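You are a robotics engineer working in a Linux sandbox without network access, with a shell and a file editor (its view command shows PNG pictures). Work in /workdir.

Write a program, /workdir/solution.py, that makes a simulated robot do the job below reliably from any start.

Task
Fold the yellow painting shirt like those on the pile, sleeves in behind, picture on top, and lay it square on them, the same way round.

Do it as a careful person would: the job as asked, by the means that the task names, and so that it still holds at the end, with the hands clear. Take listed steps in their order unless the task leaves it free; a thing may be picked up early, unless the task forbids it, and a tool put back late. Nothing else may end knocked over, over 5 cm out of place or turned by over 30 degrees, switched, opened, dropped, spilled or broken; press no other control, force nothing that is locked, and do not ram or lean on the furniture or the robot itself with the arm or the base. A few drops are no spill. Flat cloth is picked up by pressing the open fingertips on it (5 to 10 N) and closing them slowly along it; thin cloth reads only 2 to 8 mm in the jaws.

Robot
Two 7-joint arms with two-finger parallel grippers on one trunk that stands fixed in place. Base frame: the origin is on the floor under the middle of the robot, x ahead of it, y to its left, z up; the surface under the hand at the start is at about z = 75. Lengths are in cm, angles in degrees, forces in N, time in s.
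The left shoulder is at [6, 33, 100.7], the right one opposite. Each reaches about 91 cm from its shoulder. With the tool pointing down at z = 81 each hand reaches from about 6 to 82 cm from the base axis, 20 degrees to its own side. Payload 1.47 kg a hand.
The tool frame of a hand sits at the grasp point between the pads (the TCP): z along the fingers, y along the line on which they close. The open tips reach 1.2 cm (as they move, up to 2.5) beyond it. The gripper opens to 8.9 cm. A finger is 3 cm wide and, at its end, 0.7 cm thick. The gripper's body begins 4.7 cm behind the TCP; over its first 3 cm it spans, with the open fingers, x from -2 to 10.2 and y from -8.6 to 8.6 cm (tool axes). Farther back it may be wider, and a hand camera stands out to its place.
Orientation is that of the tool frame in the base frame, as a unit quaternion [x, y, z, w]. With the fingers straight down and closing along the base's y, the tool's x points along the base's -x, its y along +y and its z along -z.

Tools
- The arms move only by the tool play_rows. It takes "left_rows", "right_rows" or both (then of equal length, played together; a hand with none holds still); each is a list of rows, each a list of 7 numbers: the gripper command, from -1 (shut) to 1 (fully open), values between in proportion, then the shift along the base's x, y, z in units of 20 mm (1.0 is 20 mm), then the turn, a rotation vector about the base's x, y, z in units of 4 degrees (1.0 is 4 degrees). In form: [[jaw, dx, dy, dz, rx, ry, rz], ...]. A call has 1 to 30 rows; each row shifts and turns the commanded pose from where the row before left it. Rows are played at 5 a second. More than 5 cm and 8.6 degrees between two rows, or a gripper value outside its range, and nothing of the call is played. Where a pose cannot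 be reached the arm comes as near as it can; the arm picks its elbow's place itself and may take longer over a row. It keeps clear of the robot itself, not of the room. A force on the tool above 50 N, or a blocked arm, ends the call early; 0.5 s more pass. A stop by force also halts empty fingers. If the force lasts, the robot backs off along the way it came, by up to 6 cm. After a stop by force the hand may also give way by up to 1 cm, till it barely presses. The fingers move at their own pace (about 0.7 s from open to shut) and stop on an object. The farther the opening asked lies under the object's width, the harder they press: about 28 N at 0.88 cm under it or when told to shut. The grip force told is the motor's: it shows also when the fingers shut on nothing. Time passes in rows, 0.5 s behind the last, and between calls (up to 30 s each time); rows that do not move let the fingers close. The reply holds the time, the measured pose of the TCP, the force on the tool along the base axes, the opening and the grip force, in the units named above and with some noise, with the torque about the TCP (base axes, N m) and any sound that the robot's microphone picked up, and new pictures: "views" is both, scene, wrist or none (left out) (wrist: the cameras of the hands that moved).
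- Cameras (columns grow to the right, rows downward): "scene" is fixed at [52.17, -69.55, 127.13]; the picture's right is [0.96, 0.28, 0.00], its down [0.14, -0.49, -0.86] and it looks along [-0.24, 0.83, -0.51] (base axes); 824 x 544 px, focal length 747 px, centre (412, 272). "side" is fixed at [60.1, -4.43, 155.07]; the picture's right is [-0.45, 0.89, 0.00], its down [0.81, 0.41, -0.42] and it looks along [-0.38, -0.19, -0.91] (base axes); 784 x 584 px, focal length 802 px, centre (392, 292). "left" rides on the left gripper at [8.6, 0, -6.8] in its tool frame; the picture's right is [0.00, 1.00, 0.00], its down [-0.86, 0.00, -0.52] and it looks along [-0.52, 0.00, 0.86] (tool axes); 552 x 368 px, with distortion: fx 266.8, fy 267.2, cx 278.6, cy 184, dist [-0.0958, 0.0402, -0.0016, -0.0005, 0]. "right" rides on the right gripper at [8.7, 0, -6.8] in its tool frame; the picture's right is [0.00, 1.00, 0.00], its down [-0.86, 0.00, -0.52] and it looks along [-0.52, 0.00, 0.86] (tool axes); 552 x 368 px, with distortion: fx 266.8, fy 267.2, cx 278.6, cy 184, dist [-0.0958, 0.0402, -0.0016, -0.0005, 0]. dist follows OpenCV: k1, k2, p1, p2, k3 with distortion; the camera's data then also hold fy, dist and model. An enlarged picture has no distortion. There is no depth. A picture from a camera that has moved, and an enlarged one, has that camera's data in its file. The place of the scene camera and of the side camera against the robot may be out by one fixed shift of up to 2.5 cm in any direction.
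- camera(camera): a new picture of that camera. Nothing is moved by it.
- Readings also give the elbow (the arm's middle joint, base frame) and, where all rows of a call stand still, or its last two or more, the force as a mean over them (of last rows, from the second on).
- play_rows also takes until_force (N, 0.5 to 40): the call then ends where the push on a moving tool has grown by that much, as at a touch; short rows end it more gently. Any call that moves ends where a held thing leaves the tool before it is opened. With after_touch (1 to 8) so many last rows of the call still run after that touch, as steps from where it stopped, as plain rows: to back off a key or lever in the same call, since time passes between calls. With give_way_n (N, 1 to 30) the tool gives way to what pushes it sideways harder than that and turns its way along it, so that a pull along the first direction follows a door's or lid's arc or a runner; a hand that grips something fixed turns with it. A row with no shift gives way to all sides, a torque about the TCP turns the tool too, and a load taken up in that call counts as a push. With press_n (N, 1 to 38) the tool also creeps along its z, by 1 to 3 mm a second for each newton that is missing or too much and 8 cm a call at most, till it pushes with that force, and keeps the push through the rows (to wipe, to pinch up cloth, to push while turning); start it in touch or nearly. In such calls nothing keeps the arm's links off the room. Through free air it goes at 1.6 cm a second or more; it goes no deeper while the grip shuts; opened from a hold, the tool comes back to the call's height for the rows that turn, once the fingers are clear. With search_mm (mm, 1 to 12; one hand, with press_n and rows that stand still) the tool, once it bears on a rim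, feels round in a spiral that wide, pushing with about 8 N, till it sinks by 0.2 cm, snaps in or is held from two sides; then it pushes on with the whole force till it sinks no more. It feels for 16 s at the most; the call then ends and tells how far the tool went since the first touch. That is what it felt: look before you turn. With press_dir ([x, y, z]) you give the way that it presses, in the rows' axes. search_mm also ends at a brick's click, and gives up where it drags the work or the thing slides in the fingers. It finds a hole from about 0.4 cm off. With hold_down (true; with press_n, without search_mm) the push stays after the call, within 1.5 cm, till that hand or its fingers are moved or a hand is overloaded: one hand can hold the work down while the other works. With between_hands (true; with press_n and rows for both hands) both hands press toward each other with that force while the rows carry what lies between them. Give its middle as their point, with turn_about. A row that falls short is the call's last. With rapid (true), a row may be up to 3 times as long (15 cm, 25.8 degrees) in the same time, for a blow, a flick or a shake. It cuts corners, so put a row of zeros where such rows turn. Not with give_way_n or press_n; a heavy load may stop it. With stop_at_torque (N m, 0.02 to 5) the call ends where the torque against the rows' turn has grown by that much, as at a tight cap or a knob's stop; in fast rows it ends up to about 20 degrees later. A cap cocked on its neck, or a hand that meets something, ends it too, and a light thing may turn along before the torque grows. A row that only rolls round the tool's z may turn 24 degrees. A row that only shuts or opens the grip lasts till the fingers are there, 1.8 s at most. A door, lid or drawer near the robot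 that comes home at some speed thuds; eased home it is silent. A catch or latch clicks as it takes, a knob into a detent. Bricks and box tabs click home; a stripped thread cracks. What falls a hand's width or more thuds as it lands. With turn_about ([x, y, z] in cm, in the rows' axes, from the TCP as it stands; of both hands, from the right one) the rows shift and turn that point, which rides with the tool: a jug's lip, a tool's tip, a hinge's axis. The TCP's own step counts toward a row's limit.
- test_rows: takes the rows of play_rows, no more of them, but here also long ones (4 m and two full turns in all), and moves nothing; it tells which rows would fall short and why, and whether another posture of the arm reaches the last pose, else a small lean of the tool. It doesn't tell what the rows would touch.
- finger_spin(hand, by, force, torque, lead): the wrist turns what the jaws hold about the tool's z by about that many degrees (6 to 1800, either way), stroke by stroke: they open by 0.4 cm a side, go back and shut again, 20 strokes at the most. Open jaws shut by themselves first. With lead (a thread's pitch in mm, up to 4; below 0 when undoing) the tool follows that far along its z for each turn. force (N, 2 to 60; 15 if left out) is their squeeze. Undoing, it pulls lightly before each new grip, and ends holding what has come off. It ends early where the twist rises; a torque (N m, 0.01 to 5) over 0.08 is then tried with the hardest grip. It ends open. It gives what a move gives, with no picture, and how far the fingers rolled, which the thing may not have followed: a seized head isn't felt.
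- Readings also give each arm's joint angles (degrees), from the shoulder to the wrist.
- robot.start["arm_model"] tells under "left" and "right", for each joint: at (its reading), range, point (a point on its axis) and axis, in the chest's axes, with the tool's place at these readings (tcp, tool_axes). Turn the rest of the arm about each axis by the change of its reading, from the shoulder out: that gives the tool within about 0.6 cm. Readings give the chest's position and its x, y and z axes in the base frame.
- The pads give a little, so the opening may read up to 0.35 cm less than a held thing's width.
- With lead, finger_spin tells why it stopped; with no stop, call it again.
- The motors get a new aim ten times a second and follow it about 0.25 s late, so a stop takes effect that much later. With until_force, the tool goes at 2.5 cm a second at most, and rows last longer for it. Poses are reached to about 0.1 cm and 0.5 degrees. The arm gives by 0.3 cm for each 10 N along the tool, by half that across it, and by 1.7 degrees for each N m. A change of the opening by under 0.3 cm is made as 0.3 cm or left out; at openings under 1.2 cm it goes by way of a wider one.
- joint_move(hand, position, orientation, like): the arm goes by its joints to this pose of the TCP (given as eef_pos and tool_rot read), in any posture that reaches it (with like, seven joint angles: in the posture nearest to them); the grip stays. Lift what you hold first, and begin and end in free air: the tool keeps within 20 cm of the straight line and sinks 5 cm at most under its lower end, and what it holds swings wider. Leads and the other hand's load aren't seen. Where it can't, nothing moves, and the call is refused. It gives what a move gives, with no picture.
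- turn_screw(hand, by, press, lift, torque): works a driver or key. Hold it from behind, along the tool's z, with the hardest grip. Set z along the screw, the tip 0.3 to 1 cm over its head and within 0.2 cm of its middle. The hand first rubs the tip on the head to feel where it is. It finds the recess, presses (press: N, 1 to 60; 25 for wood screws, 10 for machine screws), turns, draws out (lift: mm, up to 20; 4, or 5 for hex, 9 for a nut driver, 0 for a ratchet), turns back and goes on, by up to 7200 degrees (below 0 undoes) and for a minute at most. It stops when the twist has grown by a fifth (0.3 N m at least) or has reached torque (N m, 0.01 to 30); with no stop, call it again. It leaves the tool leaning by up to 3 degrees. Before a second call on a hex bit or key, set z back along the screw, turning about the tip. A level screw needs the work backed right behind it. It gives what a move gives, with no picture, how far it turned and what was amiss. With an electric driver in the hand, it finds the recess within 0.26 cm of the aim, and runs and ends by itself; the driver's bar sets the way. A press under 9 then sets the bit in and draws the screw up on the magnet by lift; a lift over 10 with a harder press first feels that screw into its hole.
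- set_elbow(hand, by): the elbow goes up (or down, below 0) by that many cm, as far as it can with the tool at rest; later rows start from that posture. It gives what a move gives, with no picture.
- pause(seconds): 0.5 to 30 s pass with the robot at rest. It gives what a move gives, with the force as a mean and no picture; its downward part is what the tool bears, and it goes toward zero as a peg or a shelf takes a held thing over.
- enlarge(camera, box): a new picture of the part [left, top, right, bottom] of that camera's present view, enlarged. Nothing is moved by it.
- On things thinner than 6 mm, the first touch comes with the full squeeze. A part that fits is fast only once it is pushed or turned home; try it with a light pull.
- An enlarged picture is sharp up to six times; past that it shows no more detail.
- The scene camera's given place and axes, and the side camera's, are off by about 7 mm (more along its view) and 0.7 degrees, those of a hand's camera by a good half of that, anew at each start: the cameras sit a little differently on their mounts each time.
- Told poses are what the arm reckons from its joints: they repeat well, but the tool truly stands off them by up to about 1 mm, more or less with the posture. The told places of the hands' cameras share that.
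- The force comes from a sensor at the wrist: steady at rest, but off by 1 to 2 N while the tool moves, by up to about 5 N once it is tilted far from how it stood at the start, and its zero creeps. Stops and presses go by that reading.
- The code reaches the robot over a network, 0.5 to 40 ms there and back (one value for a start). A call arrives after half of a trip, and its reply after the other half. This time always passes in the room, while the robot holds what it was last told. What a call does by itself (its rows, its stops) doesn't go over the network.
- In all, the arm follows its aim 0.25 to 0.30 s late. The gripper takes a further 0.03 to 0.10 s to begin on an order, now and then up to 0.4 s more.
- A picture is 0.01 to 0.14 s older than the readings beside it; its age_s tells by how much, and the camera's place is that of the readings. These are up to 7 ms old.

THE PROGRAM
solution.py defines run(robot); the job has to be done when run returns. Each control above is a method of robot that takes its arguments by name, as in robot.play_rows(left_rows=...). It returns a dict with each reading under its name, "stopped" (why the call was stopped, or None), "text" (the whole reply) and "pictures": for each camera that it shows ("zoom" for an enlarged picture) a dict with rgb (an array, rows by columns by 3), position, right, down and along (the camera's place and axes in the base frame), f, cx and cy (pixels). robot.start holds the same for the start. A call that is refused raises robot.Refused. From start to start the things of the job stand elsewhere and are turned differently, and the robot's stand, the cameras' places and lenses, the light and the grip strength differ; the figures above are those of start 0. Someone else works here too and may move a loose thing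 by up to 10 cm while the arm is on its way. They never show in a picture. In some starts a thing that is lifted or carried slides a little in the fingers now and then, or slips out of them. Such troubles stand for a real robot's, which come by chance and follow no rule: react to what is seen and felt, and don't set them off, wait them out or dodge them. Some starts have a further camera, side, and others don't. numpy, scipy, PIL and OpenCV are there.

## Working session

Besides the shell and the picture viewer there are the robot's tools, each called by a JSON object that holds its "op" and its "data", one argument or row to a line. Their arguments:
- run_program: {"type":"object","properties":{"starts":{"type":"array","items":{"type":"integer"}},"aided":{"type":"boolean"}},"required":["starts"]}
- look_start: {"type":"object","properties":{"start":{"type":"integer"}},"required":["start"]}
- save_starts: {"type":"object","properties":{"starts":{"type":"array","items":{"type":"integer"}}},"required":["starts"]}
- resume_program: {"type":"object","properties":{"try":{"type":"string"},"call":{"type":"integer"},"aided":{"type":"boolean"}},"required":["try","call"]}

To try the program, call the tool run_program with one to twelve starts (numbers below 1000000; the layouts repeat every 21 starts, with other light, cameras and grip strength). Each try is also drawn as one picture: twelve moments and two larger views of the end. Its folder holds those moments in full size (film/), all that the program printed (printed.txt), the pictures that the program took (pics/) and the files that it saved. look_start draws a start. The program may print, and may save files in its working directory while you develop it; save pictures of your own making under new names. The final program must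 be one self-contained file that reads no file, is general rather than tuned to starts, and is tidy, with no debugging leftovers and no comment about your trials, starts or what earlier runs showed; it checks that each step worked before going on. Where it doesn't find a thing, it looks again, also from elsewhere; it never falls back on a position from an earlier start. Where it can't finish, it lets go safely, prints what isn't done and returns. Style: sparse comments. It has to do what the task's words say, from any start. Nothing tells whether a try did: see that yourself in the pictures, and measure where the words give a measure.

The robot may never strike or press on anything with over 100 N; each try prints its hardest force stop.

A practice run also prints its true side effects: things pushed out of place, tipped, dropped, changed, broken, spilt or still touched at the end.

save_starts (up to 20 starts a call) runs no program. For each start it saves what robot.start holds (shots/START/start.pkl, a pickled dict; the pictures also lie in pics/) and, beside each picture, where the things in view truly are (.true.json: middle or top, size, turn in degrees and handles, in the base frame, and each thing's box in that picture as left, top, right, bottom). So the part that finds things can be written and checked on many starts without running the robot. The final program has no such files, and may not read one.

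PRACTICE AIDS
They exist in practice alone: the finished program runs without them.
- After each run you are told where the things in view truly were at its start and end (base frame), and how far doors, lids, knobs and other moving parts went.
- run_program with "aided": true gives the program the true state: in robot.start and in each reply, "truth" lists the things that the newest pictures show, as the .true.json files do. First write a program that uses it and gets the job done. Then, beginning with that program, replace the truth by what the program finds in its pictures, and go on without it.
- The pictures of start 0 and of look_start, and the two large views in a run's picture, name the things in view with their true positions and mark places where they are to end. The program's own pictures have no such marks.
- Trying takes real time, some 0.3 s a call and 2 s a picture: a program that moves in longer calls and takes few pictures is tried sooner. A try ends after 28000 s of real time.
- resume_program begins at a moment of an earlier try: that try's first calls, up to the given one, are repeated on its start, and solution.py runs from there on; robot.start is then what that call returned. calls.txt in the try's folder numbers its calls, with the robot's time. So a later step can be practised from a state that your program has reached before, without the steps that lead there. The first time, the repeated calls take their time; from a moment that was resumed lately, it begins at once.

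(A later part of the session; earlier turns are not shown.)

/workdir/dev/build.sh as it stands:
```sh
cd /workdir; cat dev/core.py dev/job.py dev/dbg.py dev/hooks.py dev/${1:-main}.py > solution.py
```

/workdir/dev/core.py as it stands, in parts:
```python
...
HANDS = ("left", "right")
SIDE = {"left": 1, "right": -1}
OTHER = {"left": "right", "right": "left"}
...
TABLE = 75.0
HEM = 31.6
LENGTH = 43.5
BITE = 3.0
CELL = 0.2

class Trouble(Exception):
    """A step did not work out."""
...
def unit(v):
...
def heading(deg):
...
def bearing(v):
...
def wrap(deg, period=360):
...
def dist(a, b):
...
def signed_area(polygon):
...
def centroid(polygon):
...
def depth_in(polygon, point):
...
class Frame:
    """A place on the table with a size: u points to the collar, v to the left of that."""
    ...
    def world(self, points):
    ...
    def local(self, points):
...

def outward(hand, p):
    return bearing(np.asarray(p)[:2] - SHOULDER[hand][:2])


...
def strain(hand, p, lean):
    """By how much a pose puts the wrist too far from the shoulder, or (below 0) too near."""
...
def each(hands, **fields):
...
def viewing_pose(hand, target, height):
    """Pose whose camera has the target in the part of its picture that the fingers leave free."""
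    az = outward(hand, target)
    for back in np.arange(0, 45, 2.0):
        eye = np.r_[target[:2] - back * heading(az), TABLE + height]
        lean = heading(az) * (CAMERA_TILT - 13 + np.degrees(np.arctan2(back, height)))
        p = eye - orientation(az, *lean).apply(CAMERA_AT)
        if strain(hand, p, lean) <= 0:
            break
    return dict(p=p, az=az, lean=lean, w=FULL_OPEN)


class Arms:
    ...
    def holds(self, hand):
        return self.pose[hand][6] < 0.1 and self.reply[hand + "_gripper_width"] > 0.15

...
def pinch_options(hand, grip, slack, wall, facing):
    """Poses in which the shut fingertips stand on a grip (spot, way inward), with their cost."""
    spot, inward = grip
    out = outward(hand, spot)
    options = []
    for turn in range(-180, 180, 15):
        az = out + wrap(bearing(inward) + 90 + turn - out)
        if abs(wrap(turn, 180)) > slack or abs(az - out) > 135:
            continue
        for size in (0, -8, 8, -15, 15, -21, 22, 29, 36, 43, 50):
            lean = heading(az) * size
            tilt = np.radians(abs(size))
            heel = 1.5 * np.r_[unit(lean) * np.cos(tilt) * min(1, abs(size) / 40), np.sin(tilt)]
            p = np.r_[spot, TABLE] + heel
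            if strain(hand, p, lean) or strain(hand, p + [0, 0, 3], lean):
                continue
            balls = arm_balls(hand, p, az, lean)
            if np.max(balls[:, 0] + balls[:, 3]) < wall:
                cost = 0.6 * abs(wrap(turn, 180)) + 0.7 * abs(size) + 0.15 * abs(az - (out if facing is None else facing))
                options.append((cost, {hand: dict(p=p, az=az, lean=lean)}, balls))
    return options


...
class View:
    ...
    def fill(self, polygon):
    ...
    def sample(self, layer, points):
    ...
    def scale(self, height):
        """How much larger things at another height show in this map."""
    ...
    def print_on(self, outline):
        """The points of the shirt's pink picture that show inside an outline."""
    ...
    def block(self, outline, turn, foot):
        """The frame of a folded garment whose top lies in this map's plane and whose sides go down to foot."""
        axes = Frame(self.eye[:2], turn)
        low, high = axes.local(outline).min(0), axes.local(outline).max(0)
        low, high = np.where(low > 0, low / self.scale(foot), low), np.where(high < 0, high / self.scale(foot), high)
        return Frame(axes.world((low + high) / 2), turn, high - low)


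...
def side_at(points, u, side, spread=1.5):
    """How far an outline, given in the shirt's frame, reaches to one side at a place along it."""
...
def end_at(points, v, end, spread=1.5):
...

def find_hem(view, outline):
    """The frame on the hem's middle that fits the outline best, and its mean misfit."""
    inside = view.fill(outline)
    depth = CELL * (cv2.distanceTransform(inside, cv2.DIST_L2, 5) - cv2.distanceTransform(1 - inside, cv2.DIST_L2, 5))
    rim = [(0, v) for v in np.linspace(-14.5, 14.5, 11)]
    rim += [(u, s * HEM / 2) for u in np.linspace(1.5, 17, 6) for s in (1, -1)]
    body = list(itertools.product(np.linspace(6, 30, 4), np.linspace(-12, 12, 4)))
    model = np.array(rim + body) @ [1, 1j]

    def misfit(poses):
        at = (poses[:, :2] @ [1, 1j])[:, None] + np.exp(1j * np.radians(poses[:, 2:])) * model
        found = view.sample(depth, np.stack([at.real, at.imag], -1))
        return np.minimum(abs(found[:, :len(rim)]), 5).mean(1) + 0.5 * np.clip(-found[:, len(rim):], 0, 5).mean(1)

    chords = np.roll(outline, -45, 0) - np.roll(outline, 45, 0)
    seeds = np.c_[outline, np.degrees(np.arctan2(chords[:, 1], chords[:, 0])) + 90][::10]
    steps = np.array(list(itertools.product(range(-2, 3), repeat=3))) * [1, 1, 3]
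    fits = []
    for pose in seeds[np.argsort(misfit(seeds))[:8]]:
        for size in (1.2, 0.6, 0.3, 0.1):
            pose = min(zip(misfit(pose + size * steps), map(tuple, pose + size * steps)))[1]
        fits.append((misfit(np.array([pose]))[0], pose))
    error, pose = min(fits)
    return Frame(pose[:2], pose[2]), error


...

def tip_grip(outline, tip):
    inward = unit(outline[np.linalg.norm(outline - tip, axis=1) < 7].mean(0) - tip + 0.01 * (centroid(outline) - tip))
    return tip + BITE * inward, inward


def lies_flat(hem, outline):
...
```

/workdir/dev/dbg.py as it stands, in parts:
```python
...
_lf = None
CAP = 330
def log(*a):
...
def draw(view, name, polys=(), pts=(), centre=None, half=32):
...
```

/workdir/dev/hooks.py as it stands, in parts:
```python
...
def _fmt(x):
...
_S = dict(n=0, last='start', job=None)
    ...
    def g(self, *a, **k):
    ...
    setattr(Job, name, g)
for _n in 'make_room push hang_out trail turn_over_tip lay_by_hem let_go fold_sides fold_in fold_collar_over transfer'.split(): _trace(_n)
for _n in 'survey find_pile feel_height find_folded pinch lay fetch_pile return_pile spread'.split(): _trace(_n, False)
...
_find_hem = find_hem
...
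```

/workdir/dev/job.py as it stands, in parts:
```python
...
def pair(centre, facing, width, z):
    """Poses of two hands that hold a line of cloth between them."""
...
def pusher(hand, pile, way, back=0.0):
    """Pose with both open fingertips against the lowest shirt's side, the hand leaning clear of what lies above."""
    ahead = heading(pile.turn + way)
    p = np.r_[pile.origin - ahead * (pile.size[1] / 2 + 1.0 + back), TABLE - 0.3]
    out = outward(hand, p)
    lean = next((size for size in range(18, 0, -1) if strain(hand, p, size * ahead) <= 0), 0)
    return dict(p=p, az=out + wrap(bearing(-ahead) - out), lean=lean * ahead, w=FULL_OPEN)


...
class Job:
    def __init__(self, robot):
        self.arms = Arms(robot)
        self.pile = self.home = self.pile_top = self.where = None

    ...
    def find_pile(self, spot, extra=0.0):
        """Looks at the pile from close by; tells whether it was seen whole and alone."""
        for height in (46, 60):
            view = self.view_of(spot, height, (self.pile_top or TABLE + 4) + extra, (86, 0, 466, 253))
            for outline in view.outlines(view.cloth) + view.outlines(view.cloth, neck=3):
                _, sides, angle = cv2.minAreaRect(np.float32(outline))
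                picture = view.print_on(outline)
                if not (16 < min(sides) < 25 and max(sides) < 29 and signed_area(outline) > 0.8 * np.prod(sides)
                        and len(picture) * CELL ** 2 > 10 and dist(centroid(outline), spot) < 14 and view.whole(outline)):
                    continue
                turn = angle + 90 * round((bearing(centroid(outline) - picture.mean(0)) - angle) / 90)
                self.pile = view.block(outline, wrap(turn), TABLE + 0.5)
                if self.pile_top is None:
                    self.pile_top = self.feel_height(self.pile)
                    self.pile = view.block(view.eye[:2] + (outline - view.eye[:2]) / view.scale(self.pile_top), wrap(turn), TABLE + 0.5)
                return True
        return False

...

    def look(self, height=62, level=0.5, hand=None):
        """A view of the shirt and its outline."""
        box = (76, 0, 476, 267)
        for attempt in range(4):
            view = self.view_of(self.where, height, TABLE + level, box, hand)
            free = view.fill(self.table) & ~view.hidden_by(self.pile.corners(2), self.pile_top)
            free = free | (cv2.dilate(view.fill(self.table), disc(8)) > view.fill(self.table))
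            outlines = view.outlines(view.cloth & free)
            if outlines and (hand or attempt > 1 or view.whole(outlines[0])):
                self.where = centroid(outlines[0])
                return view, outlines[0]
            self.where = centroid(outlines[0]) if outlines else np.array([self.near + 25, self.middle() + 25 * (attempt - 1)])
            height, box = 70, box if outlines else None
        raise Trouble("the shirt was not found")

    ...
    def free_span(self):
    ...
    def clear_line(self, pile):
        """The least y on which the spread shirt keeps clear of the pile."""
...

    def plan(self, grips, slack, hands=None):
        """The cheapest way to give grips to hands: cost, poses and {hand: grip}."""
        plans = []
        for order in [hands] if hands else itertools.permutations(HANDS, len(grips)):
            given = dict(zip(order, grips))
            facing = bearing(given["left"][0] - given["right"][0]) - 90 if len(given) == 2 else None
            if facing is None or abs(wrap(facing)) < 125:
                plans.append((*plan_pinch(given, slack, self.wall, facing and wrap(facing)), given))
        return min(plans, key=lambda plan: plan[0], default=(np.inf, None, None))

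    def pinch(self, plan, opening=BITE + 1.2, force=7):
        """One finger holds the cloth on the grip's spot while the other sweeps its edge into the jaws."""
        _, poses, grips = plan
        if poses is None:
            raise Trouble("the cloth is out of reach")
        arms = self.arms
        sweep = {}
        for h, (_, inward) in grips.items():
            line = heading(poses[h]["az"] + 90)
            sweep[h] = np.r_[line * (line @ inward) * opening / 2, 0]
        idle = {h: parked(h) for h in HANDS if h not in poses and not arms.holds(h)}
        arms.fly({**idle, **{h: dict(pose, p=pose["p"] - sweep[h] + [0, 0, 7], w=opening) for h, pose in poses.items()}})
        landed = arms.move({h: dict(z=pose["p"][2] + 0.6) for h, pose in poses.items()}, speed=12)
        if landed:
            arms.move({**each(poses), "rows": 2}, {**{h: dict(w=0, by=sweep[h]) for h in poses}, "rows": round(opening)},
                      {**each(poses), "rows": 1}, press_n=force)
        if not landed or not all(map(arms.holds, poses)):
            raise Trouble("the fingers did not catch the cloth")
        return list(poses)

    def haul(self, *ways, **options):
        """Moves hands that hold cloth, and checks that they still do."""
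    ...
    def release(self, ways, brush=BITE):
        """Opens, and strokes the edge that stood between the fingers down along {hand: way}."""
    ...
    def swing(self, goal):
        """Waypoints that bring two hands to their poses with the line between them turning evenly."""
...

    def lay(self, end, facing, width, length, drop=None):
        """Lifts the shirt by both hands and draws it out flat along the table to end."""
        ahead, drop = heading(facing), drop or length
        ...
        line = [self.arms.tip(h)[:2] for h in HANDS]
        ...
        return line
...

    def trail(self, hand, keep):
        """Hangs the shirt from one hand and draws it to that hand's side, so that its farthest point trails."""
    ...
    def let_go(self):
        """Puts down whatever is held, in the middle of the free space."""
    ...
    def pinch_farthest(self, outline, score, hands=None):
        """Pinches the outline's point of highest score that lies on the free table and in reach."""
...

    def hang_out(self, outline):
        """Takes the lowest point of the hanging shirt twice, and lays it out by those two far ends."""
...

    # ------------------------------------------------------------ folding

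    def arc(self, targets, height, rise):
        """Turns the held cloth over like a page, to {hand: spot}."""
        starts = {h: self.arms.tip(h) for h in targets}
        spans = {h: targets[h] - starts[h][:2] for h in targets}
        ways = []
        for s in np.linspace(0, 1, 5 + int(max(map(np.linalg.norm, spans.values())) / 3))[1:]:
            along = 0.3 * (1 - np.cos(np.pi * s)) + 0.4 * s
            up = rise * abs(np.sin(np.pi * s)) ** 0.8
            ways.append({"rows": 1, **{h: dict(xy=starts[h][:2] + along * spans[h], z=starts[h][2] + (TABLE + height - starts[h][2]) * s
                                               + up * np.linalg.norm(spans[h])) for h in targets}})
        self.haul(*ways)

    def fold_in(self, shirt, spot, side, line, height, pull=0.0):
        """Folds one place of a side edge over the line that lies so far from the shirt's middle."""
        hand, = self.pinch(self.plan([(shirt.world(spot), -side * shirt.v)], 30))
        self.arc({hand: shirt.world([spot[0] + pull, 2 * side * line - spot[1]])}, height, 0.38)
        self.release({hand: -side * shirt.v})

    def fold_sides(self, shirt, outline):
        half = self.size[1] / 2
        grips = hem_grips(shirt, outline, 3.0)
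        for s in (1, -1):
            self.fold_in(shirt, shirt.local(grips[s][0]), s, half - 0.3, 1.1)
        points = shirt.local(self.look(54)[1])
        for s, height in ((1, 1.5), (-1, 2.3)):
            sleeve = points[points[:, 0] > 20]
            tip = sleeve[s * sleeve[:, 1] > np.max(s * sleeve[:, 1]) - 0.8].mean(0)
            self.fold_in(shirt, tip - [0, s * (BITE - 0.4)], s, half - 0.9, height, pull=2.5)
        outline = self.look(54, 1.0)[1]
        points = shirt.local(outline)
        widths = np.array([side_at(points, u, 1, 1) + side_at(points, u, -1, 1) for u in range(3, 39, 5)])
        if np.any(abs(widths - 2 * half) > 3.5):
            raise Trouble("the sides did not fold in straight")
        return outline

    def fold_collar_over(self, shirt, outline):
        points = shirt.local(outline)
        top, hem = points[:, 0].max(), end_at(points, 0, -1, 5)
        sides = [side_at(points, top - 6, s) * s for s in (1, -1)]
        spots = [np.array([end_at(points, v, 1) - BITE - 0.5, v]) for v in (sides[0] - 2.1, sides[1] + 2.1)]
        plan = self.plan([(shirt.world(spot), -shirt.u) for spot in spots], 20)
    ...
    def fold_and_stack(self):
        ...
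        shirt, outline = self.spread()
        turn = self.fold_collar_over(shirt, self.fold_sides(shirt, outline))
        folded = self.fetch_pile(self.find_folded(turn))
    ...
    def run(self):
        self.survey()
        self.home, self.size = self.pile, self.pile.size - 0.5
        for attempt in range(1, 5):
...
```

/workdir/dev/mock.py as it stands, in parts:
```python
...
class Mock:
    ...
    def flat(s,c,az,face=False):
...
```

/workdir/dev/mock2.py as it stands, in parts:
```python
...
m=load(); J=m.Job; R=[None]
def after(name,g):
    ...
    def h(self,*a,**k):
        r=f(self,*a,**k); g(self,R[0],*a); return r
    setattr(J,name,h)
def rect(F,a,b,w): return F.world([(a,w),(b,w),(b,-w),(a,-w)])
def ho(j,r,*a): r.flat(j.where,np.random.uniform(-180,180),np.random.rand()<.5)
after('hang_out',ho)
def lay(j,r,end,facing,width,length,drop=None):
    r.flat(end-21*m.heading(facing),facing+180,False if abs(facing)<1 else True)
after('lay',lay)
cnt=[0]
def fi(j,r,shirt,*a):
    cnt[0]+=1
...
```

```bash
cd /workdir; cp dev/core.py dev/core_v1.py; cp dev/job.py dev/job_v1.py; python3 - <<'E'
s=open('dev/core.py').read()
a=s.index('def find_hem'); 
s=s[:a]+'''def fit_shape(view, outline, rim, body, turn=None):
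    """Misfits and frames, best first, in which the rim points lie on the outline and the body points inside it."""
    inside = view.fill(outline)
    depth = CELL * (cv2.distanceTransform(inside, cv2.DIST_L2, 5) - cv2.distanceTransform(1 - inside, cv2.DIST_L2, 5))
    model = np.array(rim + body) @ [1, 1j]

    def misfit(poses):
        at = (poses[:, :2] @ [1, 1j])[:, None] + np.exp(1j * np.radians(poses[:, 2:])) * model
        on, within = np.split(view.sample(depth, np.stack([at.real, at.imag], -1)), [len(rim)], axis=1)
        askew = 0 if turn is None else abs(wrap(poses[:, 2] - turn)) > 35
        return np.sqrt(np.minimum(on ** 2, 25).mean(1)) + 0.5 * np.clip(-within, 0, 5).mean(1) + 5 * askew

    span = int(0.3 * np.ptp(model.imag) / CELL)
    chords = np.roll(outline, -span, 0) - np.roll(outline, span, 0)
    seeds = np.c_[outline, np.degrees(np.arctan2(chords[:, 1], chords[:, 0])) + 90][::span // 4]
    steps = np.array(list(itertools.product(range(-2, 3), repeat=3))) * [1, 1, 60 / span ** 0.75]
    fits = []
    for pose in seeds[np.argsort(misfit(seeds))[:14]]:
        for size in (1.0, 0.5, 0.25, 0.1):
            pose = pose + size * steps[np.argmin(misfit(pose + size * steps))]
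        fits.append((misfit(pose[None])[0], Frame(pose[:2], pose[2])))
    return sorted(fits, key=lambda fit: fit[0])


def find_hem(view, outline, expected):
    """The frame on the hem's middle, if the hem lies open; a rough fit will do where it was expected."""
    rim = [(0, v) for v in np.linspace(-14.5, 14.5, 11)] + list(itertools.product(np.linspace(1.5, 17, 6), (HEM / 2, -HEM / 2)))
    body = list(itertools.product(np.linspace(6, 24, 4), np.linspace(-12, 12, 4)))
    for turn, limit in ((None, 0.5), (expected, 0.5 if expected is None else 1.2)):
        error, hem = fit_shape(view, outline, rim, body, turn)[0]
        if error < limit:
            return hem
    return None


def find_cuffs(view, outline):
    """The upper corners of sleeve ends that lie open, best first."""
    fits = []
    for s in (1, -1):
        rim = [(0, v) for v in np.linspace(-4.2, 4.2, 5)] + [(u, s * (CUFF / 2 + 0.08 * u)) for u in range(1, 12, 2)]
        rim += [(u, -s * (CUFF / 2 + 0.15 * u)) for u in (1, 2, 3)]
        body = list(itertools.product((3, 7, 11, 15), (-3, 0, 3)))
        fits += [(error, cuff.world([0, s * CUFF / 2])) for error, cuff in fit_shape(view, outline, rim, body)]
    return [corner for error, corner in sorted(fits, key=lambda fit: fit[0]) if error < 0.47]


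def find_neck(shirt, outline):
    """The point midway between the collar's two corners."""
    points = shirt.local(outline)
    middle = points[points[:, 0] > points[:, 0].max() - 1.5, 1]
    points = points[abs(points[:, 1] - np.clip((middle.min() + middle.max()) / 2, -2, 2)) < 9]
    return shirt.world(np.mean([points[np.argmax(points[:, 0] + 0.25 * s * points[:, 1])] for s in (1, -1)], 0))


def side_grip(hem, outline, side, inset=2.0):
    """Grip across a side edge, next to the hem's corner."""
    points = hem.local(outline)
    near = points[points[:, 0] < 7]
    u = near[np.argmax(side * near[:, 1] - near[:, 0]), 0] + inset
    return hem.world([u, side * (side_at(points, u, side) - BITE)]), -side * hem.v


def end_grip(shirt, outline, v, end):
    """Grip across the hem's edge (end -1) or the shoulders' edge (end 1)."""
    return shirt.world([end_at(shirt.local(outline), v, end) - end * BITE, v]), -end * shirt.u


'''+s[s.index('def tip_grip'):]
s=s.replace("LENGTH = 43.5\n","LENGTH = 43.5\nCUFF = 9.8\n").replace("CAMERA_TILT - 13 +","CAMERA_TILT - 9.5 +")
s=s.replace('self.reply[hand + "_gripper_width"] > 0.15','self.reply[hand + "_gripper_width"] > 0.08')
s=s.replace("return Frame(axes.world((low + high) / 2), turn, high - low)","return Frame(axes.world((low + high) / 2), turn, high - low + CELL)")
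s=s.replace('''def outward(hand, p):''','''def heel(lean):
    """Where the fingertips' middle is when their lower corner stands on the origin."""
    tilt = np.linalg.norm(lean)
    return 1.5 * np.r_[unit(lean) * np.cos(np.radians(tilt)) * min(1, tilt / 40), np.sin(np.radians(tilt))]


def outward(hand, p):''')
s=s.replace('''            tilt = np.radians(abs(size))
            heel = 1.5 * np.r_[unit(lean) * np.cos(tilt) * min(1, abs(size) / 40), np.sin(tilt)]
            p = np.r_[spot, TABLE] + heel
''','''            p = np.r_[spot, TABLE] + heel(lean)
''')
open('dev/core.py','w').write(s)

s=open('dev/job.py').read()
s=s.replace("""    lean = next((size for size in range(18, 0, -1) if strain(hand, p, size * ahead) <= 0), 0)
""","""    lean = min(range(31), key=lambda size: 10 * abs(strain(hand, p, size * ahead)) + abs(size - 18))
""")
s=s.replace("(self.pile_top or TABLE + 4) + extra","(self.pile_top or TABLE + 4) - 1.2 + extra").replace("view.scale(self.pile_top)","view.scale(self.pile_top - 1.2)")
s=s.replace("self.pile.size - 0.5","self.pile.size - 0.3")
s=s.replace("def look(self, height=62,","def look(self, height=64,")

a=s.index("    def lay(self"); b=s.index("    def trail(self")
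s=s[:a]+'''    def lay(self, end, facing, width, length, drop=None, way=1, crosswise=False):
        """Lifts the shirt by both hands and draws it out flat along the table to end, forward or (way -1) backward."""
        arms = self.arms
        ahead, drop = way * heading(facing), drop or length
        now = wrap(bearing(arms.tip("left") - arms.tip("right")) - 90)
        twist = {h: 90 * np.sign(arms.pose[h][3] - now) * crosswise for h in HANDS}

        def at(back, height):
            poses = pair(end - back * ahead, facing, width, TABLE + height)
            return {h: dict(pose, az=facing + twist[h]) for h, pose in poses.items()}

        self.haul(each(HANDS, by=[0, 0, 5]), *self.swing(at(length + (4 if way > 0 else 0), drop + 5)))
        self.haul(at(length - 1, drop - 2), at(8, 5), {**at(0, 1.5), "speed": 12})
        self.ends, self.expected = [arms.tip(h)[:2] for h in HANDS], bearing(ahead)
        self.release({h: ahead if crosswise else SIDE[h] * heading(facing + 90) for h in HANDS})
        self.where = end - length / 2 * ahead

    def lay_ahead(self, slack=0.0):
        low, high = self.free_span()
        width = dist(self.arms.tip("left")[:2], self.arms.tip("right")[:2]) + slack
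        width = min(width, 2 * min(self.middle() - low, high - self.middle()) - 6)
        self.lay(np.array([max(self.near + 3, 31) + 35, self.middle()]), 0, max(width, 22), 35, 38)

'''+s[b:]

a=s.index("    def hang_out(self"); b=s.index("    # ------------------------------------------------------------ folding")
s=s[:a]+'''    def hang_out(self, outline, score, rounds):
        """Takes the lowest point of the hanging shirt, over some rounds, and lays it out by the last two."""
        hand = self.pinch_farthest(outline, score)
        for left_over in reversed(range(rounds)):
            self.trail(hand, keep=not left_over)
            start, hand = self.arms.tip(hand)[:2], OTHER[hand]
            _, outline = self.look(hand=hand)
            self.pinch_farthest(outline, lambda points: SIDE[hand] * (points[:, 1] - start[1]), [hand])
        self.lay_ahead(slack=5)

    def lay_by_sleeves(self, outline, cuff, end):
        """Lays the shirt out by a cuff and by the tip at which it was let go."""
        near = outline[np.linalg.norm(outline - end, axis=1) < max(-depth_in(outline, end), 0) + 10]
        tip = near[np.argmax(near @ unit(end - centroid(outline)))]
        self.pinch(self.plan([tip_grip(outline, cuff), tip_grip(outline, tip)], 75), opening=BITE + 2)
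        self.lay_ahead()

    def open_up(self, view, outline, ends):
        """Works toward a hold on both sleeves, from which the hem hangs open."""
        cuffs = find_cuffs(view, outline)
        trailing = [cuff for cuff in cuffs if ends and min(dist(cuff, end) for end in ends) > 12]
        if trailing:
            self.lay_by_sleeves(outline, trailing[0], max(ends, key=lambda end: dist(end, trailing[0])))
        elif ends:
            self.hang_out(outline, lambda points: np.linalg.norm(points[:, None] - ends, axis=2).sum(1), 1)
        elif cuffs:
            self.hang_out(outline, lambda points: -np.linalg.norm(points - cuffs[0], axis=1), 1)
        else:
            self.hang_out(outline, lambda points: np.linalg.norm(points - centroid(outline), axis=1), 2)

    def line(self):
        """The y along which the shirt is folded."""
        return min(max(0, self.clear_line(self.pile)), self.left - 26)

    def lay_by_hem(self, hem, outline, face_up):
        """Lays the shirt face down with its collar near or, if the hands must change corners first, sideways."""
        sides = {s: side_grip(hem, outline, s) for s in (1, -1)}
        corners = {s: end_grip(hem, outline, hem.local(sides[s][0])[1] + 0.5 * s, -1) for s in (1, -1)}
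        width = np.clip(dist(sides[1][0], sides[-1][0]) + 1, 22, HEM - 2 * BITE)
        left = 1 if face_up else -1
        plans = [(self.plan([grips[left], grips[-left]], 45, HANDS), grips is corners) for grips in (corners, sides)]
        plan, crosswise = min(plans, key=lambda option: option[0][0] + 40 * (face_up and not option[1]))
        if plan[1]:
            self.pinch(plan)
            self.lay(np.array([self.collar + LENGTH - 2, self.line()]), 0, width + crosswise, LENGTH - 1.5, crosswise=crosswise)
        else:
            self.pinch(self.plan([sides[-left], sides[left]], 60, HANDS))
            low, high = self.free_span()
            side = 1 if low + high > 0 else -1
            y = np.clip((high if side > 0 else low) - 37 * side, -10, 10)
            self.lay(np.array([max(self.near + 21, 48), y]), -90 * side * left, width, 33, LENGTH - 2, way=left)
        self.ends, self.expected = None, self.expected + 180

    def lay_by_shoulders(self, hem, outline):
        """Lays the shirt, face down with its collar near, the same way again, so that its hem hangs out."""
        self.pinch(self.plan([end_grip(hem, outline, -12 * SIDE[h], 1) for h in HANDS], 30, HANDS))
        self.lay(np.array([self.collar + 5, self.line()]), 0, 24, LENGTH - 5.5, way=-1, crosswise=True)
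        self.ends = None

    def spread(self):
        """Gets the shirt flat and face down with its collar near; gives its hem's frame and its outline."""
        relays, by_hem = 0, False
        for _ in range(30):
            view, outline = self.look()
            hem, ends = find_hem(view, outline, self.expected), self.ends
            face_up = len(view.print_on(outline)) * CELL ** 2 > 8
            in_place = hem and not face_up and abs(wrap(hem.turn - 180)) < 20
            if in_place and lies_flat(hem, outline) and not by_hem:
                return hem, outline
            self.ends = self.expected = None
            relays = relays + 1 if hem else 0
            try:
                if not hem or relays > 7:
                    relays, by_hem = 0, False
                    self.open_up(view, outline, ends)
                elif in_place and by_hem:
                    by_hem = False
                    self.lay_by_shoulders(hem, outline)
                else:
                    by_hem = True
                    self.lay_by_hem(hem, outline, face_up)
            except Trouble:
                self.let_go()
        raise Trouble("the shirt could not be spread flat")

'''+s[b:]
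s=s.replace("self.pile = self.home = self.pile_top = self.where = None","self.pile = self.home = self.pile_top = self.where = self.ends = self.expected = None")
s=s.replace("def pinch(self, plan, opening=BITE + 1.2,","def pinch(self, plan, opening=BITE + 1.8,")

a=s.index("    def arc(self"); b=s.index("    def fold_collar_over(self")
s=s[:a]+'''    def arc(self, targets, height, rise):
        """Turns the held cloth over like a page, to {hand: spot}."""
        moves = {}
        for h, spot in targets.items():
            start, end = self.arms.tip(h), np.r_[spot, TABLE + height] + heel(self.arms.pose[h][4:6])
            moves[h] = start, end - start, dist(start[:2], end[:2])
        ways = []
        for s in np.linspace(0, 1, 5 + int(max(span for _, _, span in moves.values()) / 3))[1:]:
            along = 0.3 * (1 - np.cos(np.pi * s)) + 0.4 * s
            up = rise * abs(np.sin(np.pi * s)) ** 0.8
            ways.append({"rows": 1, **{h: dict(p=start + shift * [along, along, s] + [0, 0, up * span])
                                       for h, (start, shift, span) in moves.items()}})
        self.haul(*ways)

    def fold_in(self, shirt, spot, side, line, height, pull=0.0):
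        """Folds one place of a side edge over the line that lies so far from the shirt's middle."""
        hand, = self.pinch(self.plan([(shirt.world(spot), -side * shirt.v)], 20), opening=BITE + 2)
        self.arc({hand: shirt.world([spot[0] + pull, 2 * side * line - spot[1]])}, height, 0.36)
        self.release({hand: -side * shirt.v})

    def fold_sides(self, shirt, outline):
        half = self.size[1] / 2
        for s in (1, -1):
            middle = side_at(shirt.local(outline), 7, s, 3) - HEM / 2
            self.fold_in(shirt, shirt.local(side_grip(shirt, outline, s, 3.0)[0]), s, middle + half - 0.1, 1.6)
            outline = self.look(58)[1]
        for s, height in ((1, 1.7), (-1, 2.4)):
            points = shirt.local(outline)
            hem = shirt.world([end_at(points, 0, -1, 5), (side_at(points, 3, 1) - side_at(points, 3, -1)) / 2])
            shirt = Frame(hem, bearing(find_neck(shirt, outline) - hem))
            points = shirt.local(outline)
            score = s * points[:, 1] - 0.3 * abs(points[:, 0] - 33)
            tip = points[score > score.max() - 0.6].mean(0)
            self.fold_in(shirt, tip - [0, s * (BITE - 0.3)], s, half - 0.7, height, pull=2.0)
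            outline = self.look(58, 1.0)[1]
        points = shirt.local(outline)
        widths = np.array([side_at(points, u, 1, 1) + side_at(points, u, -1, 1) for u in range(3, 39, 5)])
        if np.any(abs(widths - 2 * half) > 3.5):
            raise Trouble("the sides did not fold in straight")
        return shirt, outline

'''+s[b:]
s=s.replace("self.fold_collar_over(shirt, self.fold_sides(shirt, outline))","self.fold_collar_over(*self.fold_sides(shirt, outline))")
open('dev/job.py','w').write(s)

s=open('dev/hooks.py').read()
s=s.replace("trail turn_over_tip lay_by_hem","trail lay_by_sleeves lay_by_shoulders lay_by_hem")
s=s.replace("for _n in 'make_room push hang_out trail lay","for _n in 'make_room push hang_out lay")
a=s.index("def find_hem"); b=s.index("_fco =")
s=s[:a]+'''def find_hem(view, outline, expected):
    hem = _find_hem(view, outline, expected); cuffs = find_cuffs(view, outline)[:1]
    draw(view, _S['name'], ([hem.world([(17, HEM / 2), (0, HEM / 2), (0, -HEM / 2), (17, -HEM / 2)])] if hem else []) + [c + 2 * heading(np.arange(0, 360, 30)).T for c in cuffs], _S['pts'], _S['where'], 33)
    log('HEM', _fmt(hem), 'H' if hem else 'c' if cuffs else '-', 'area', round(signed_area(outline)), 'pink', round(len(view.print_on(outline)) * CELL ** 2), 'flat', bool(hem and lies_flat(hem, outline)))
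    if hem:
        p = hem.local(outline)
        log('   ', _fmt([[side_at(p, u, s, 0.5) for u in range(4, 21, 4)] + [side_at(p, 32, s, 7)] + [end_at(p, s * v, 1) for v in (5, 11)] for s in (1, -1)]))
    return hem
'''+s[b:]
open('dev/hooks.py','w').write(s)

s=open('dev/mock2.py').read()
s=s.replace("def lay(j,r,end,facing,width,length,drop=None):\n    r.flat(end-21*m.heading(facing),facing+180,False if abs(facing)<1 else True)","""def lay(j,r,end,facing,width,length,drop=None,way=1,crosswise=False):
    if way<0 and crosswise: r.flat(end+16*m.heading(facing),180,False)
    else: r.flat(end-21*way*m.heading(facing),facing+(180 if way>0 else 0),False if abs(facing)<1 else way>0)""")
s=s.replace("g(self,R[0],*a); return r","g(self,R[0],*a,**k); return r").replace("def fi(j,r,shirt,*a):","def fi(j,r,shirt,*a,**k):").replace("r.flat(j.where,np.random.uniform(-180,180),np.random.rand()<.5)","r.flat(j.where,np.random.choice([0,0,0,180,90,-90])+np.random.uniform(-20,20),np.random.rand()<.5)")
open('dev/mock2.py','w').write(s)
E
cat > dev/sum.sh <<'E'
for d in $(ls -d runs/$1_start* | sort -t t -k3 -n); do echo "== ${d##*start}: $(grep -E '^>> (hang_out|lay_by|let_go|fold_sides|fold_collar|transfer|push)|^!!|^HEM|^#' $d/log.txt | awk '/^#/{t=$3; sub(/t=/,"",t); sub(/\..*/,"",t); next} /^HEM/{for(i=1;i<=NF;i++) if($i=="area") printf "[%s%s%s] ",$(i-1),($(i+3)>8?"u":""),($(i+5)=="True"?"*":""); next} /^!!/{printf "!%s:%s ", $3,$NF; next} {n=$2; sub(/lay_by_/,"",n); if(n=="fold_sides") n=n "@" t; printf "%s ", n} END{printf "T=%s",t}')"; done
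E
sh dev/build.sh; python3 dev/mock2.py $(seq 0 20) 2>&1 | grep -E "=====|!!|>> lay_by|>> push.*None,2|Trace|Error|Not done|EXC|line " | cut -c1-110 | awk '/^>> lay_by/{printf "%s ", $2; next} {print}'
```

```text
===== 0
lay_by_hem lay_by_shoulders ===== 1
lay_by_hem lay_by_hem lay_by_shoulders ===== 2
lay_by_hem !!! left short by 1.1 -> [ 66.5 -31.4 122.1] [ 43.  66.  20.  16.   0.  24. -53.]
!!! left short by 87.3 -> [67.8  0.4 78.8] [ 27. 114.  13.   0.   7. 130. -64.]
!!! left short by 32.0 -> [40.   9.1 72. ] [ 37. 115.  14.   0.   8. 162. -58.]
!!! left short by 105.5 -> [ 38.   45.  111.5] [-172. -113.  119.    0.   56.  175.  108.]
!!! left short by 55.0 -> [ 38.   45.  111.5] [-172. -113.  172.    0.   76.  175.  120.]
lay_by_hem lay_by_shoulders ===== 3
lay_by_hem lay_by_shoulders ===== 4
lay_by_hem !!! left short by 2.0 -> [ 62.6 -36.2 122.1] [ 47.  65.  18.  19.   1.  21. -48.]
!!! left short by 86.8 -> [63.8 -4.5 78.8] [ 32. 115.  12.   0.   7. 134. -59.]
!!! left short by 30.6 -> [36.2  7.7 72.2] [ 42. 115.  14.   0.   9. 164. -53.]
!!! left short by 96.1 -> [ 38.   45.  111.5] [-172. -113.  137.    0.   77.  175.  109.]
!!! left short by 55.1 -> [ 38.   45.  111.5] [-172. -113.  169.    0.   79.  175.  121.]
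lay_by_hem lay_by_shoulders ===== 5
lay_by_hem lay_by_shoulders ===== 6
lay_by_hem lay_by_shoulders ===== 7
lay_by_hem lay_by_hem lay_by_shoulders ===== 8
lay_by_hem lay_by_shoulders ===== 9
lay_by_hem lay_by_hem lay_by_shoulders ===== 10
lay_by_hem !!! right short by 9.1 -> [ 68.6  41.  122.1] [ 46.  66.  19.  21.   0.  15. -50.]
!!! right short by 94.3 -> [69.6  9.1 78.8] [ 37. 114.  20.   0.  -1. 120. -64.]
!!! right short by 36.8 -> [38.  -2.5 72.8] [ 51. 115.  18.   0.  -4. 161. -60.]
!!! right short by 55.0 -> [ 38.  -45.  111.5] [ -65.  114.  -39.    0.  -72.  175. -172.]
!!! right short by 52.8 -> [ 38.  -45.  111.5] [  1. 115.  18.   0.  62. 175.  98.]
lay_by_hem lay_by_shoulders ===== 11
===== 12
lay_by_hem lay_by_shoulders ===== 13
lay_by_hem lay_by_shoulders ===== 14
lay_by_hem lay_by_shoulders ===== 15
lay_by_hem lay_by_shoulders ===== 16
lay_by_hem lay_by_shoulders ===== 17
lay_by_hem lay_by_shoulders ===== 18
lay_by_hem lay_by_hem lay_by_shoulders ===== 19
lay_by_hem lay_by_shoulders ===== 20
```

```bash
cd /workdir; python3 - <<'E'
s=open('dev/job.py').read()
a=s.index("    def lay_by_hem(self"); b=s.index("    def lay_by_shoulders")
s=s[:a]+'''    def plan_hem(self, hem, outline, left, twist=0):
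        """Plan that gives the left hand that side's corner; to be turned over, the hem is held across its own edge."""
        sides = {s: side_grip(hem, outline, s) for s in (1, -1)}
        corners = {s: end_grip(hem, outline, hem.local(sides[s][0])[1] + 0.5 * s, -1) for s in (1, -1)}
        plans = [(self.plan([corners[left], corners[-left]], 45, HANDS, twist), True),
                 (self.plan([sides[left], sides[-left]], 45, HANDS), False)]
        return min(plans, key=lambda option: option[0][0] + 40 * (left > 0 and not option[1]))

    def lay_by_hem(self, hem, outline, face_up):
        """Lays the shirt face down with its collar near or, if the hands must change corners first, sideways."""
        plan, crosswise = self.plan_hem(hem, outline, 1 if face_up else -1)
        place = np.array([self.collar + LENGTH - 2, self.line()]), 0, LENGTH - 1.5
        if not plan[1]:
            low, high = self.free_span()
            side = 1 if low + high > 0 else -1
            plan, crosswise = self.plan_hem(hem, outline, -1 if face_up else 1, 90 * side)
            place = np.array([max(self.near + 21, 48), np.clip((high if side > 0 else low) - 37 * side, -10, 10)]), -90 * side, 34
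        self.pinch(plan)
        width = np.clip(dist(*(grip[0] for grip in plan[2].values())) + 1, 22, HEM - 2 * BITE + crosswise)
        self.lay(*place, width, LENGTH - 1.5, crosswise=crosswise)
        self.ends, self.expected = None, self.expected + 180

'''+s[b:]
s=s.replace("def lay(self, end, facing, width, length, drop=None, way=1,","def lay(self, end, facing, length, width, drop, way=1,")
s=s.replace("ahead, drop = way * heading(facing), drop or length","ahead = way * heading(facing)")
s=s.replace("0, max(width, 22), 35, 38)","0, 35, max(width, 22), 38)")
s=s.replace("0, 24, LENGTH - 5.5, way=-1","0, LENGTH - 5.5, 24, LENGTH - 5.5, way=-1")
s=s.replace("def plan(self, grips, slack, hands=None):","def plan(self, grips, slack, hands=None, twist=0):").replace("facing and wrap(facing)), given))","None if facing is None else wrap(facing) + twist), given))")
s=s.replace("""        twist = {h: 90 * np.sign(arms.pose[h][3] - now) * crosswise for h in HANDS}
""","""        twist = {h: 90 * np.sign(-facing or arms.pose[h][3] - now) * crosswise for h in HANDS}
""")
open('dev/job.py','w').write(s)
s=open('dev/mock2.py').read()
s=s.replace("def lay(j,r,end,facing,width,length,drop=None,","def lay(j,r,end,facing,length,width,drop=None,")
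open('dev/mock2.py','w').write(s)
E
sh dev/build.sh; python3 dev/mock2.py $(seq 0 39) 2>&1 | grep -E "=====|!!|>> lay_by|>> push.*None,2|Trace|Error|Not done|EXC|line " | cut -c1-110 | awk '/^>> lay_by/{printf "%s ", substr($2,8,1); next} /^=====/{printf "|%s ", $2; next} {print}'; python3 dev/mock2.py 11 | tail -5 | cut -c1-200
```

```text
|0 h s |1 h h s |2 h h s |3 h s |4 h h s |5 h s |6 h s |7 h h s |8 h s |9 h h s |10 h h s |11 |12 h s |13 h s |14 h s |15 h s |16 h s |17 h s |18 h h s |19 h s |20 |21 h s |22 h s |23 h h s |24 h s !!! left short by 0.9 -> [ 51.8 -13.5  93. ] [ 80.  58. -69.  64.  52.  87. 172.]
>> push call 123 (None,2.0)
>> push call 123 (None,2.0)
|25 h s |26 h s |27 h s |28 h s |29 h h s |30 h s |31 h s |32 h h s |33 h h s |34 h s |35 h s |36 h s |37 h s |38 h s |39 h h s >> find_pile call 110 ([ 61.2 -22.8],2.0)
#111 fly t=180.1(+1.5,5r) R=3 |l [ 38.   45.  111.4] e=0.0 F[0 0 0] w=2.6 J[16,-30,-26,117,-13,90,13] |r [ 55.7 -23.8 111.5] e=0.0 F[0 0 0] w=8.9 J[23,-12,-11,112,-3,58,2] 
LOOK v18_Ppush call 112 corners=[[47.3,11.0,75.5],[56.1,2.3,78.1],[71.6,7.2,75.7],[58.0,23.3,75.8]] top_z=82.3 own_corners=[[72.24388328353089,24.838727167802595,75.0],[65.85426929234248,-5.4956235429
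<< find_pile True F([ 61.8 -18.9],-11,[23.2 27.7]) [([62.6, -22.8, 78.1], -16.0), ([63.5, -22.7, 76.0], -18.0)]
#113 fly t=181.6(+1.5,5r) R=3 |l [ 38.   45.  111.4] e=0.0 F[0 0 0] w=2.6 J[16,-30,-26,117,-13,90,13] |r [ 38.  -45.  111.4] e=0.0 F[0 0 0] w=8.9 J[0,-27,-15,117,-7,89,6] 
```

```bash
cd /workdir; sed -i 's/^CAP = 330/CAP = 380/' dev/dbg.py; sh dev/build.sh
```

```text
(no output)
```

{"op": "run_program", "data": {
  "starts": [2,5,7,9,10,11,13,14,15,17,18,19],
  "aided": true
}}

```text
start 2: the program ran to its end; ended at 326 s after 144 calls; force stops 0; side effects: none; picture: runs/022_start2/film.png
truly, at the start (base frame, cm): yellow painting shirt middle [65.3, -19.6, 77.6], its own corners (two of the hem, then the upper outer ends) [[66.7, -20.9, 75.1], [65.4, -14.3, 75.1], [64.6, -10.2, 75.5], [69.0, -28.8, 75.1]], the middle of its top edge [69.1, -8.8, 75.1], 24% lying open; folded painting shirt middle [53.4, -51.9, 78.1], turned -82.0 degrees; folded painting shirt middle [54.5, -50.9, 76.0], turned -85.0 degrees
truly, at the end (base frame, cm): yellow painting shirt middle [52.3, -50.6, 80.4], its own corners (two of the hem, then the upper outer ends) [[62.4, -44.8, 80.1], [60.3, -54.4, 79.7], [55.3, -45.6, 81.7], [50.7, -45.3, 80.1]], the middle of its top edge [62.9, -48.9, 79.5], 29% lying open; folded painting shirt middle [53.0, -50.6, 78.1], turned -83.0 degrees; folded painting shirt middle [54.1, -50.0, 76.0], turned -84.0 degrees

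start 5: the program ran to its end; ended at 381 s after 172 calls; force stops 0; side effects: smock pile was pushed out of place; picture: runs/022_start5/film.png
truly, at the start (base frame, cm): yellow painting shirt middle [57.0, -15.6, 77.6], its own corners (two of the hem, then the upper outer ends) [[58.7, -16.5, 75.1], [55.8, -10.4, 75.1], [54.0, -6.6, 75.5], [62.9, -23.6, 75.1]], the middle of its top edge [58.0, -4.2, 75.1], 24% lying open; folded painting shirt middle [41.9, -52.3, 78.1], turned -77.0 degrees; folded painting shirt middle [42.9, -51.0, 76.0], turned -79.0 degrees
truly, at the end (base frame, cm): yellow painting shirt middle [38.8, -41.4, 80.6], its own corners (two of the hem, then the upper outer ends) [[45.3, -38.2, 80.3], [48.8, -42.0, 79.8], [40.2, -35.9, 81.6], [36.7, -38.4, 80.0]], the middle of its top edge [49.6, -38.6, 79.2], 27% lying open; folded painting shirt middle [39.7, -40.2, 76.0], turned -74.0 degrees; folded painting shirt middle [38.6, -40.9, 78.1], turned -74.0 degrees
EXC RuntimeError('time cap')

start 7: the program ran to its end; ended at 245 s after 113 calls; force stops 0; side effects: none; picture: runs/022_start7/film.png
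truly, at the start (base frame, cm): yellow painting shirt middle [51.5, 2.8, 77.6], its own corners (two of the hem, then the upper outer ends) [[53.2, 2.1, 75.1], [50.0, 7.9, 75.1], [47.9, 11.6, 75.5], [57.9, -4.8, 75.1]], the middle of its top edge [51.8, 14.3, 75.1], 24% lying open; folded painting shirt middle [45.2, -34.8, 78.1], turned -83.0 degrees; folded painting shirt middle [46.4, -33.9, 76.0], turned -85.0 degrees
truly, at the end (base frame, cm): yellow painting shirt middle [45.6, -34.9, 80.6], its own corners (two of the hem, then the upper outer ends) [[53.0, -33.1, 80.9], [54.3, -39.3, 80.5], [47.7, -39.1, 80.1], [46.1, -30.1, 81.0]], the middle of its top edge [56.0, -34.6, 79.4], 29% lying open; folded painting shirt middle [45.2, -34.8, 78.1], turned -83.0 degrees; folded painting shirt middle [46.4, -33.9, 76.0], turned -85.0 degrees

start 9: the program ran to its end; ended at 286 s after 139 calls; force stops 0; side effects: none; picture: runs/022_start9/film.png
truly, at the start (base frame, cm): yellow painting shirt middle [48.9, 2.9, 77.6], its own corners (two of the hem, then the upper outer ends) [[50.8, 3.0, 75.1], [45.3, 6.8, 75.1], [41.9, 9.2, 75.5], [58.0, -1.1, 75.1]], the middle of its top edge [44.2, 13.3, 75.1], 24% lying open; folded painting shirt middle [44.8, -38.0, 78.1], turned -102.0 degrees; folded painting shirt middle [45.8, -38.1, 76.0], turned -105.0 degrees
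truly, at the end (base frame, cm): yellow painting shirt middle [44.9, -34.6, 80.3], its own corners (two of the hem, then the upper outer ends) [[53.3, -32.3, 79.8], [46.7, -47.0, 76.2], [47.7, -39.9, 79.6], [49.7, -38.0, 79.8]], the middle of its top edge [57.0, -36.0, 79.1], 33% lying open; folded painting shirt middle [45.2, -35.3, 78.1], turned -104.0 degrees; folded painting shirt middle [46.0, -35.7, 76.0], turned -106.0 degrees

start 10: the program ran to its end; ended at 381 s after 160 calls; force stops 0; side effects: smock pile was pushed out of place; picture: runs/022_start10/film.png
truly, at the start (base frame, cm): yellow painting shirt middle [62.5, 28.9, 77.6], its own corners (two of the hem, then the upper outer ends) [[64.1, 27.9, 75.1], [61.8, 34.2, 75.1], [60.3, 38.2, 75.5], [67.7, 20.5, 75.1]], the middle of its top edge [64.5, 40.2, 75.1], 24% lying open; folded painting shirt middle [53.3, -13.2, 78.1], turned -114.0 degrees; folded painting shirt middle [54.2, -12.8, 76.0], turned -117.0 degrees
truly, at the end (base frame, cm): yellow painting shirt middle [57.1, 13.6, 75.5], its own corners (two of the hem, then the upper outer ends) [[79.4, 29.3, 76.1], [77.8, 0.0, 77.5], [49.9, -8.8, 75.1], [47.4, 36.2, 75.7]], the middle of its top edge [38.0, 12.8, 75.2], 91% lying open; folded painting shirt middle [50.6, -24.0, 78.1], turned -96.0 degrees; folded painting shirt middle [51.5, -24.4, 76.0], turned -98.0 degrees
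EXC RuntimeError('time cap')

start 11: the program ran to its end; ended at 287 s after 133 calls; force stops 0; side effects: none; picture: runs/022_start11/film.png
truly, at the start (base frame, cm): yellow painting shirt middle [59.0, 11.9, 77.6], its own corners (two of the hem, then the upper outer ends) [[60.9, 12.0, 75.1], [55.5, 16.0, 75.1], [52.2, 18.5, 75.5], [67.9, 7.6, 75.1]], the middle of its top edge [54.6, 22.5, 75.1], 24% lying open; folded painting shirt middle [62.6, -22.8, 78.1], turned -106.0 degrees; folded painting shirt middle [63.5, -22.7, 76.0], turned -108.0 degrees
truly, at the end (base frame, cm): yellow painting shirt middle [62.5, -20.5, 80.6], its own corners (two of the hem, then the upper outer ends) [[73.7, -19.7, 80.3], [71.0, -27.9, 79.6], [65.0, -19.0, 80.9], [61.5, -20.3, 79.6]], the middle of its top edge [73.0, -22.3, 80.4], 28% lying open

start 13: the program ran to its end; ended at 337 s after 155 calls; force stops 0; side effects: none; picture: runs/022_start13/film.png
truly, at the start (base frame, cm): yellow painting shirt middle [55.2, -16.3, 77.6], its own corners (two of the hem, then the upper outer ends) [[56.9, -17.2, 75.1], [54.3, -11.0, 75.1], [52.6, -7.1, 75.5], [60.8, -24.4, 75.1]], the middle of its top edge [56.7, -4.9, 75.1], 24% lying open; folded painting shirt middle [62.3, -43.4, 78.1], turned -60.0 degrees; folded painting shirt middle [62.9, -42.9, 76.0], turned -62.0 degrees
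truly, at the end (base frame, cm): yellow painting shirt middle [62.1, -40.2, 80.6], its own corners (two of the hem, then the upper outer ends) [[68.1, -29.5, 77.9], [75.0, -42.7, 79.3], [63.1, -43.8, 79.6], [57.0, -36.6, 80.7]], the middle of its top edge [70.2, -34.8, 79.8], 28% lying open; folded painting shirt middle [61.5, -41.0, 78.1], turned -61.0 degrees; folded painting shirt middle [62.2, -40.8, 76.0], turned -62.0 degrees

start 14: the program ran to its end; ended at 226 s after 106 calls; force stops 0; side effects: none; picture: runs/022_start14/film.png
truly, at the start (base frame, cm): yellow painting shirt middle [62.7, -1.0, 77.6], its own corners (two of the hem, then the upper outer ends) [[64.2, -2.1, 75.1], [62.5, 4.3, 75.1], [61.3, 8.4, 75.5], [67.1, -9.9, 75.1]], the middle of its top edge [65.7, 10.1, 75.1], 24% lying open; folded painting shirt middle [63.0, -31.0, 78.1], turned -73.0 degrees; folded painting shirt middle [63.9, -29.9, 76.0], turned -75.0 degrees
truly, at the end (base frame, cm): yellow painting shirt middle [50.3, -1.8, 75.3], its own corners (two of the hem, then the upper outer ends) [[71.0, -3.2, 76.7], [71.2, -7.1, 75.6], [40.1, -0.7, 76.2], [36.7, 1.4, 77.0]], the middle of its top edge [37.9, 0.2, 67.1], 44% lying open; folded painting shirt middle [63.1, -31.9, 78.1], turned -69.0 degrees
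Not done: the cloth slipped from the fingers

start 15: the program ran to its end; ended at 278 s after 129 calls; force stops 0; side effects: none; picture: runs/022_start15/film.png
truly, at the start (base frame, cm): yellow painting shirt middle [55.9, -3.0, 77.6], its own corners (two of the hem, then the upper outer ends) [[57.8, -2.9, 75.1], [52.3, 0.9, 75.1], [48.9, 3.3, 75.5], [65.0, -7.1, 75.1]], the middle of its top edge [51.2, 7.5, 75.1], 24% lying open; folded painting shirt middle [55.1, -41.5, 78.1], turned -70.0 degrees; folded painting shirt middle [56.0, -40.6, 76.0], turned -73.0 degrees
truly, at the end (base frame, cm): yellow painting shirt middle [54.2, -40.2, 80.6], its own corners (two of the hem, then the upper outer ends) [[60.1, -34.4, 80.8], [62.8, -41.3, 80.2], [59.5, -41.0, 80.0], [53.5, -32.8, 80.4]], the middle of its top edge [64.8, -37.0, 79.3], 30% lying open; folded painting shirt middle [54.7, -40.1, 78.1], turned -74.0 degrees; folded painting shirt middle [55.6, -39.4, 76.0], turned -75.0 degrees

start 17: the program ran to its end; ended at 279 s after 131 calls; force stops 0; side effects: none; picture: runs/022_start17/film.png
truly, at the start (base frame, cm): yellow painting shirt middle [54.3, -10.6, 77.6], its own corners (two of the hem, then the upper outer ends) [[56.0, -11.2, 75.1], [52.5, -5.5, 75.1], [50.3, -1.9, 75.5], [61.0, -17.8, 75.1]], the middle of its top edge [54.0, 0.9, 75.1], 24% lying open; folded painting shirt middle [48.2, -43.4, 78.1], turned -82.0 degrees; folded painting shirt middle [49.4, -42.4, 76.0], turned -85.0 degrees
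truly, at the end (base frame, cm): yellow painting shirt middle [47.7, -40.1, 80.4], its own corners (two of the hem, then the upper outer ends) [[55.6, -34.4, 80.1], [55.8, -43.9, 80.2], [52.3, -46.1, 80.0], [49.2, -35.1, 81.0]], the middle of its top edge [58.5, -38.1, 79.3], 29% lying open; folded painting shirt middle [48.9, -41.6, 78.1], turned -82.0 degrees; folded painting shirt middle [49.9, -40.6, 76.0], turned -84.0 degrees

start 18: the program ran to its end; ended at 277 s after 129 calls; force stops 0; side effects: none; picture: runs/022_start18/film.png
truly, at the start (base frame, cm): yellow painting shirt middle [59.8, -12.2, 77.6], its own corners (two of the hem, then the upper outer ends) [[61.7, -12.5, 75.1], [57.2, -7.6, 75.1], [54.3, -4.5, 75.5], [67.8, -18.0, 75.1]], the middle of its top edge [57.4, -1.0, 75.1], 24% lying open; folded painting shirt middle [50.5, -45.3, 78.1], turned -92.0 degrees; folded painting shirt middle [51.5, -45.2, 76.0], turned -95.0 degrees
truly, at the end (base frame, cm): yellow painting shirt middle [49.6, -44.3, 80.5], its own corners (two of the hem, then the upper outer ends) [[59.9, -44.5, 80.1], [57.0, -50.4, 81.4], [55.5, -44.3, 80.3], [45.1, -40.5, 80.5]], the middle of its top edge [59.6, -44.2, 80.4], 28% lying open; folded painting shirt middle [49.8, -44.8, 78.1], turned -94.0 degrees; folded painting shirt middle [50.6, -45.2, 76.0], turned -94.0 degrees

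start 19: the program ran to its end; ended at 214 s after 99 calls; force stops 0; side effects: none; picture: runs/022_start19/film.png
truly, at the start (base frame, cm): yellow painting shirt middle [49.5, -11.5, 77.6], its own corners (two of the hem, then the upper outer ends) [[51.2, -12.2, 75.1], [48.0, -6.4, 75.1], [46.0, -2.7, 75.5], [55.8, -19.1, 75.1]], the middle of its top edge [49.9, 0.0, 75.1], 24% lying open; folded painting shirt middle [37.9, -39.9, 78.1], turned -86.0 degrees; folded painting shirt middle [39.1, -39.2, 76.0], turned -88.0 degrees
truly, at the end (base frame, cm): yellow painting shirt middle [48.9, -0.4, 75.9], its own corners (two of the hem, then the upper outer ends) [[68.8, 0.6, 76.8], [70.3, -1.8, 76.3], [41.0, 2.6, 75.8], [39.0, -0.6, 77.9]], the middle of its top edge [29.4, -0.5, 75.2], 50% lying open; folded painting shirt middle [37.9, -39.9, 78.1], turned -86.0 degrees; folded painting shirt middle [39.1, -39.2, 76.0], turned -88.0 degrees
Not done: the fingers did not catch the cloth
```

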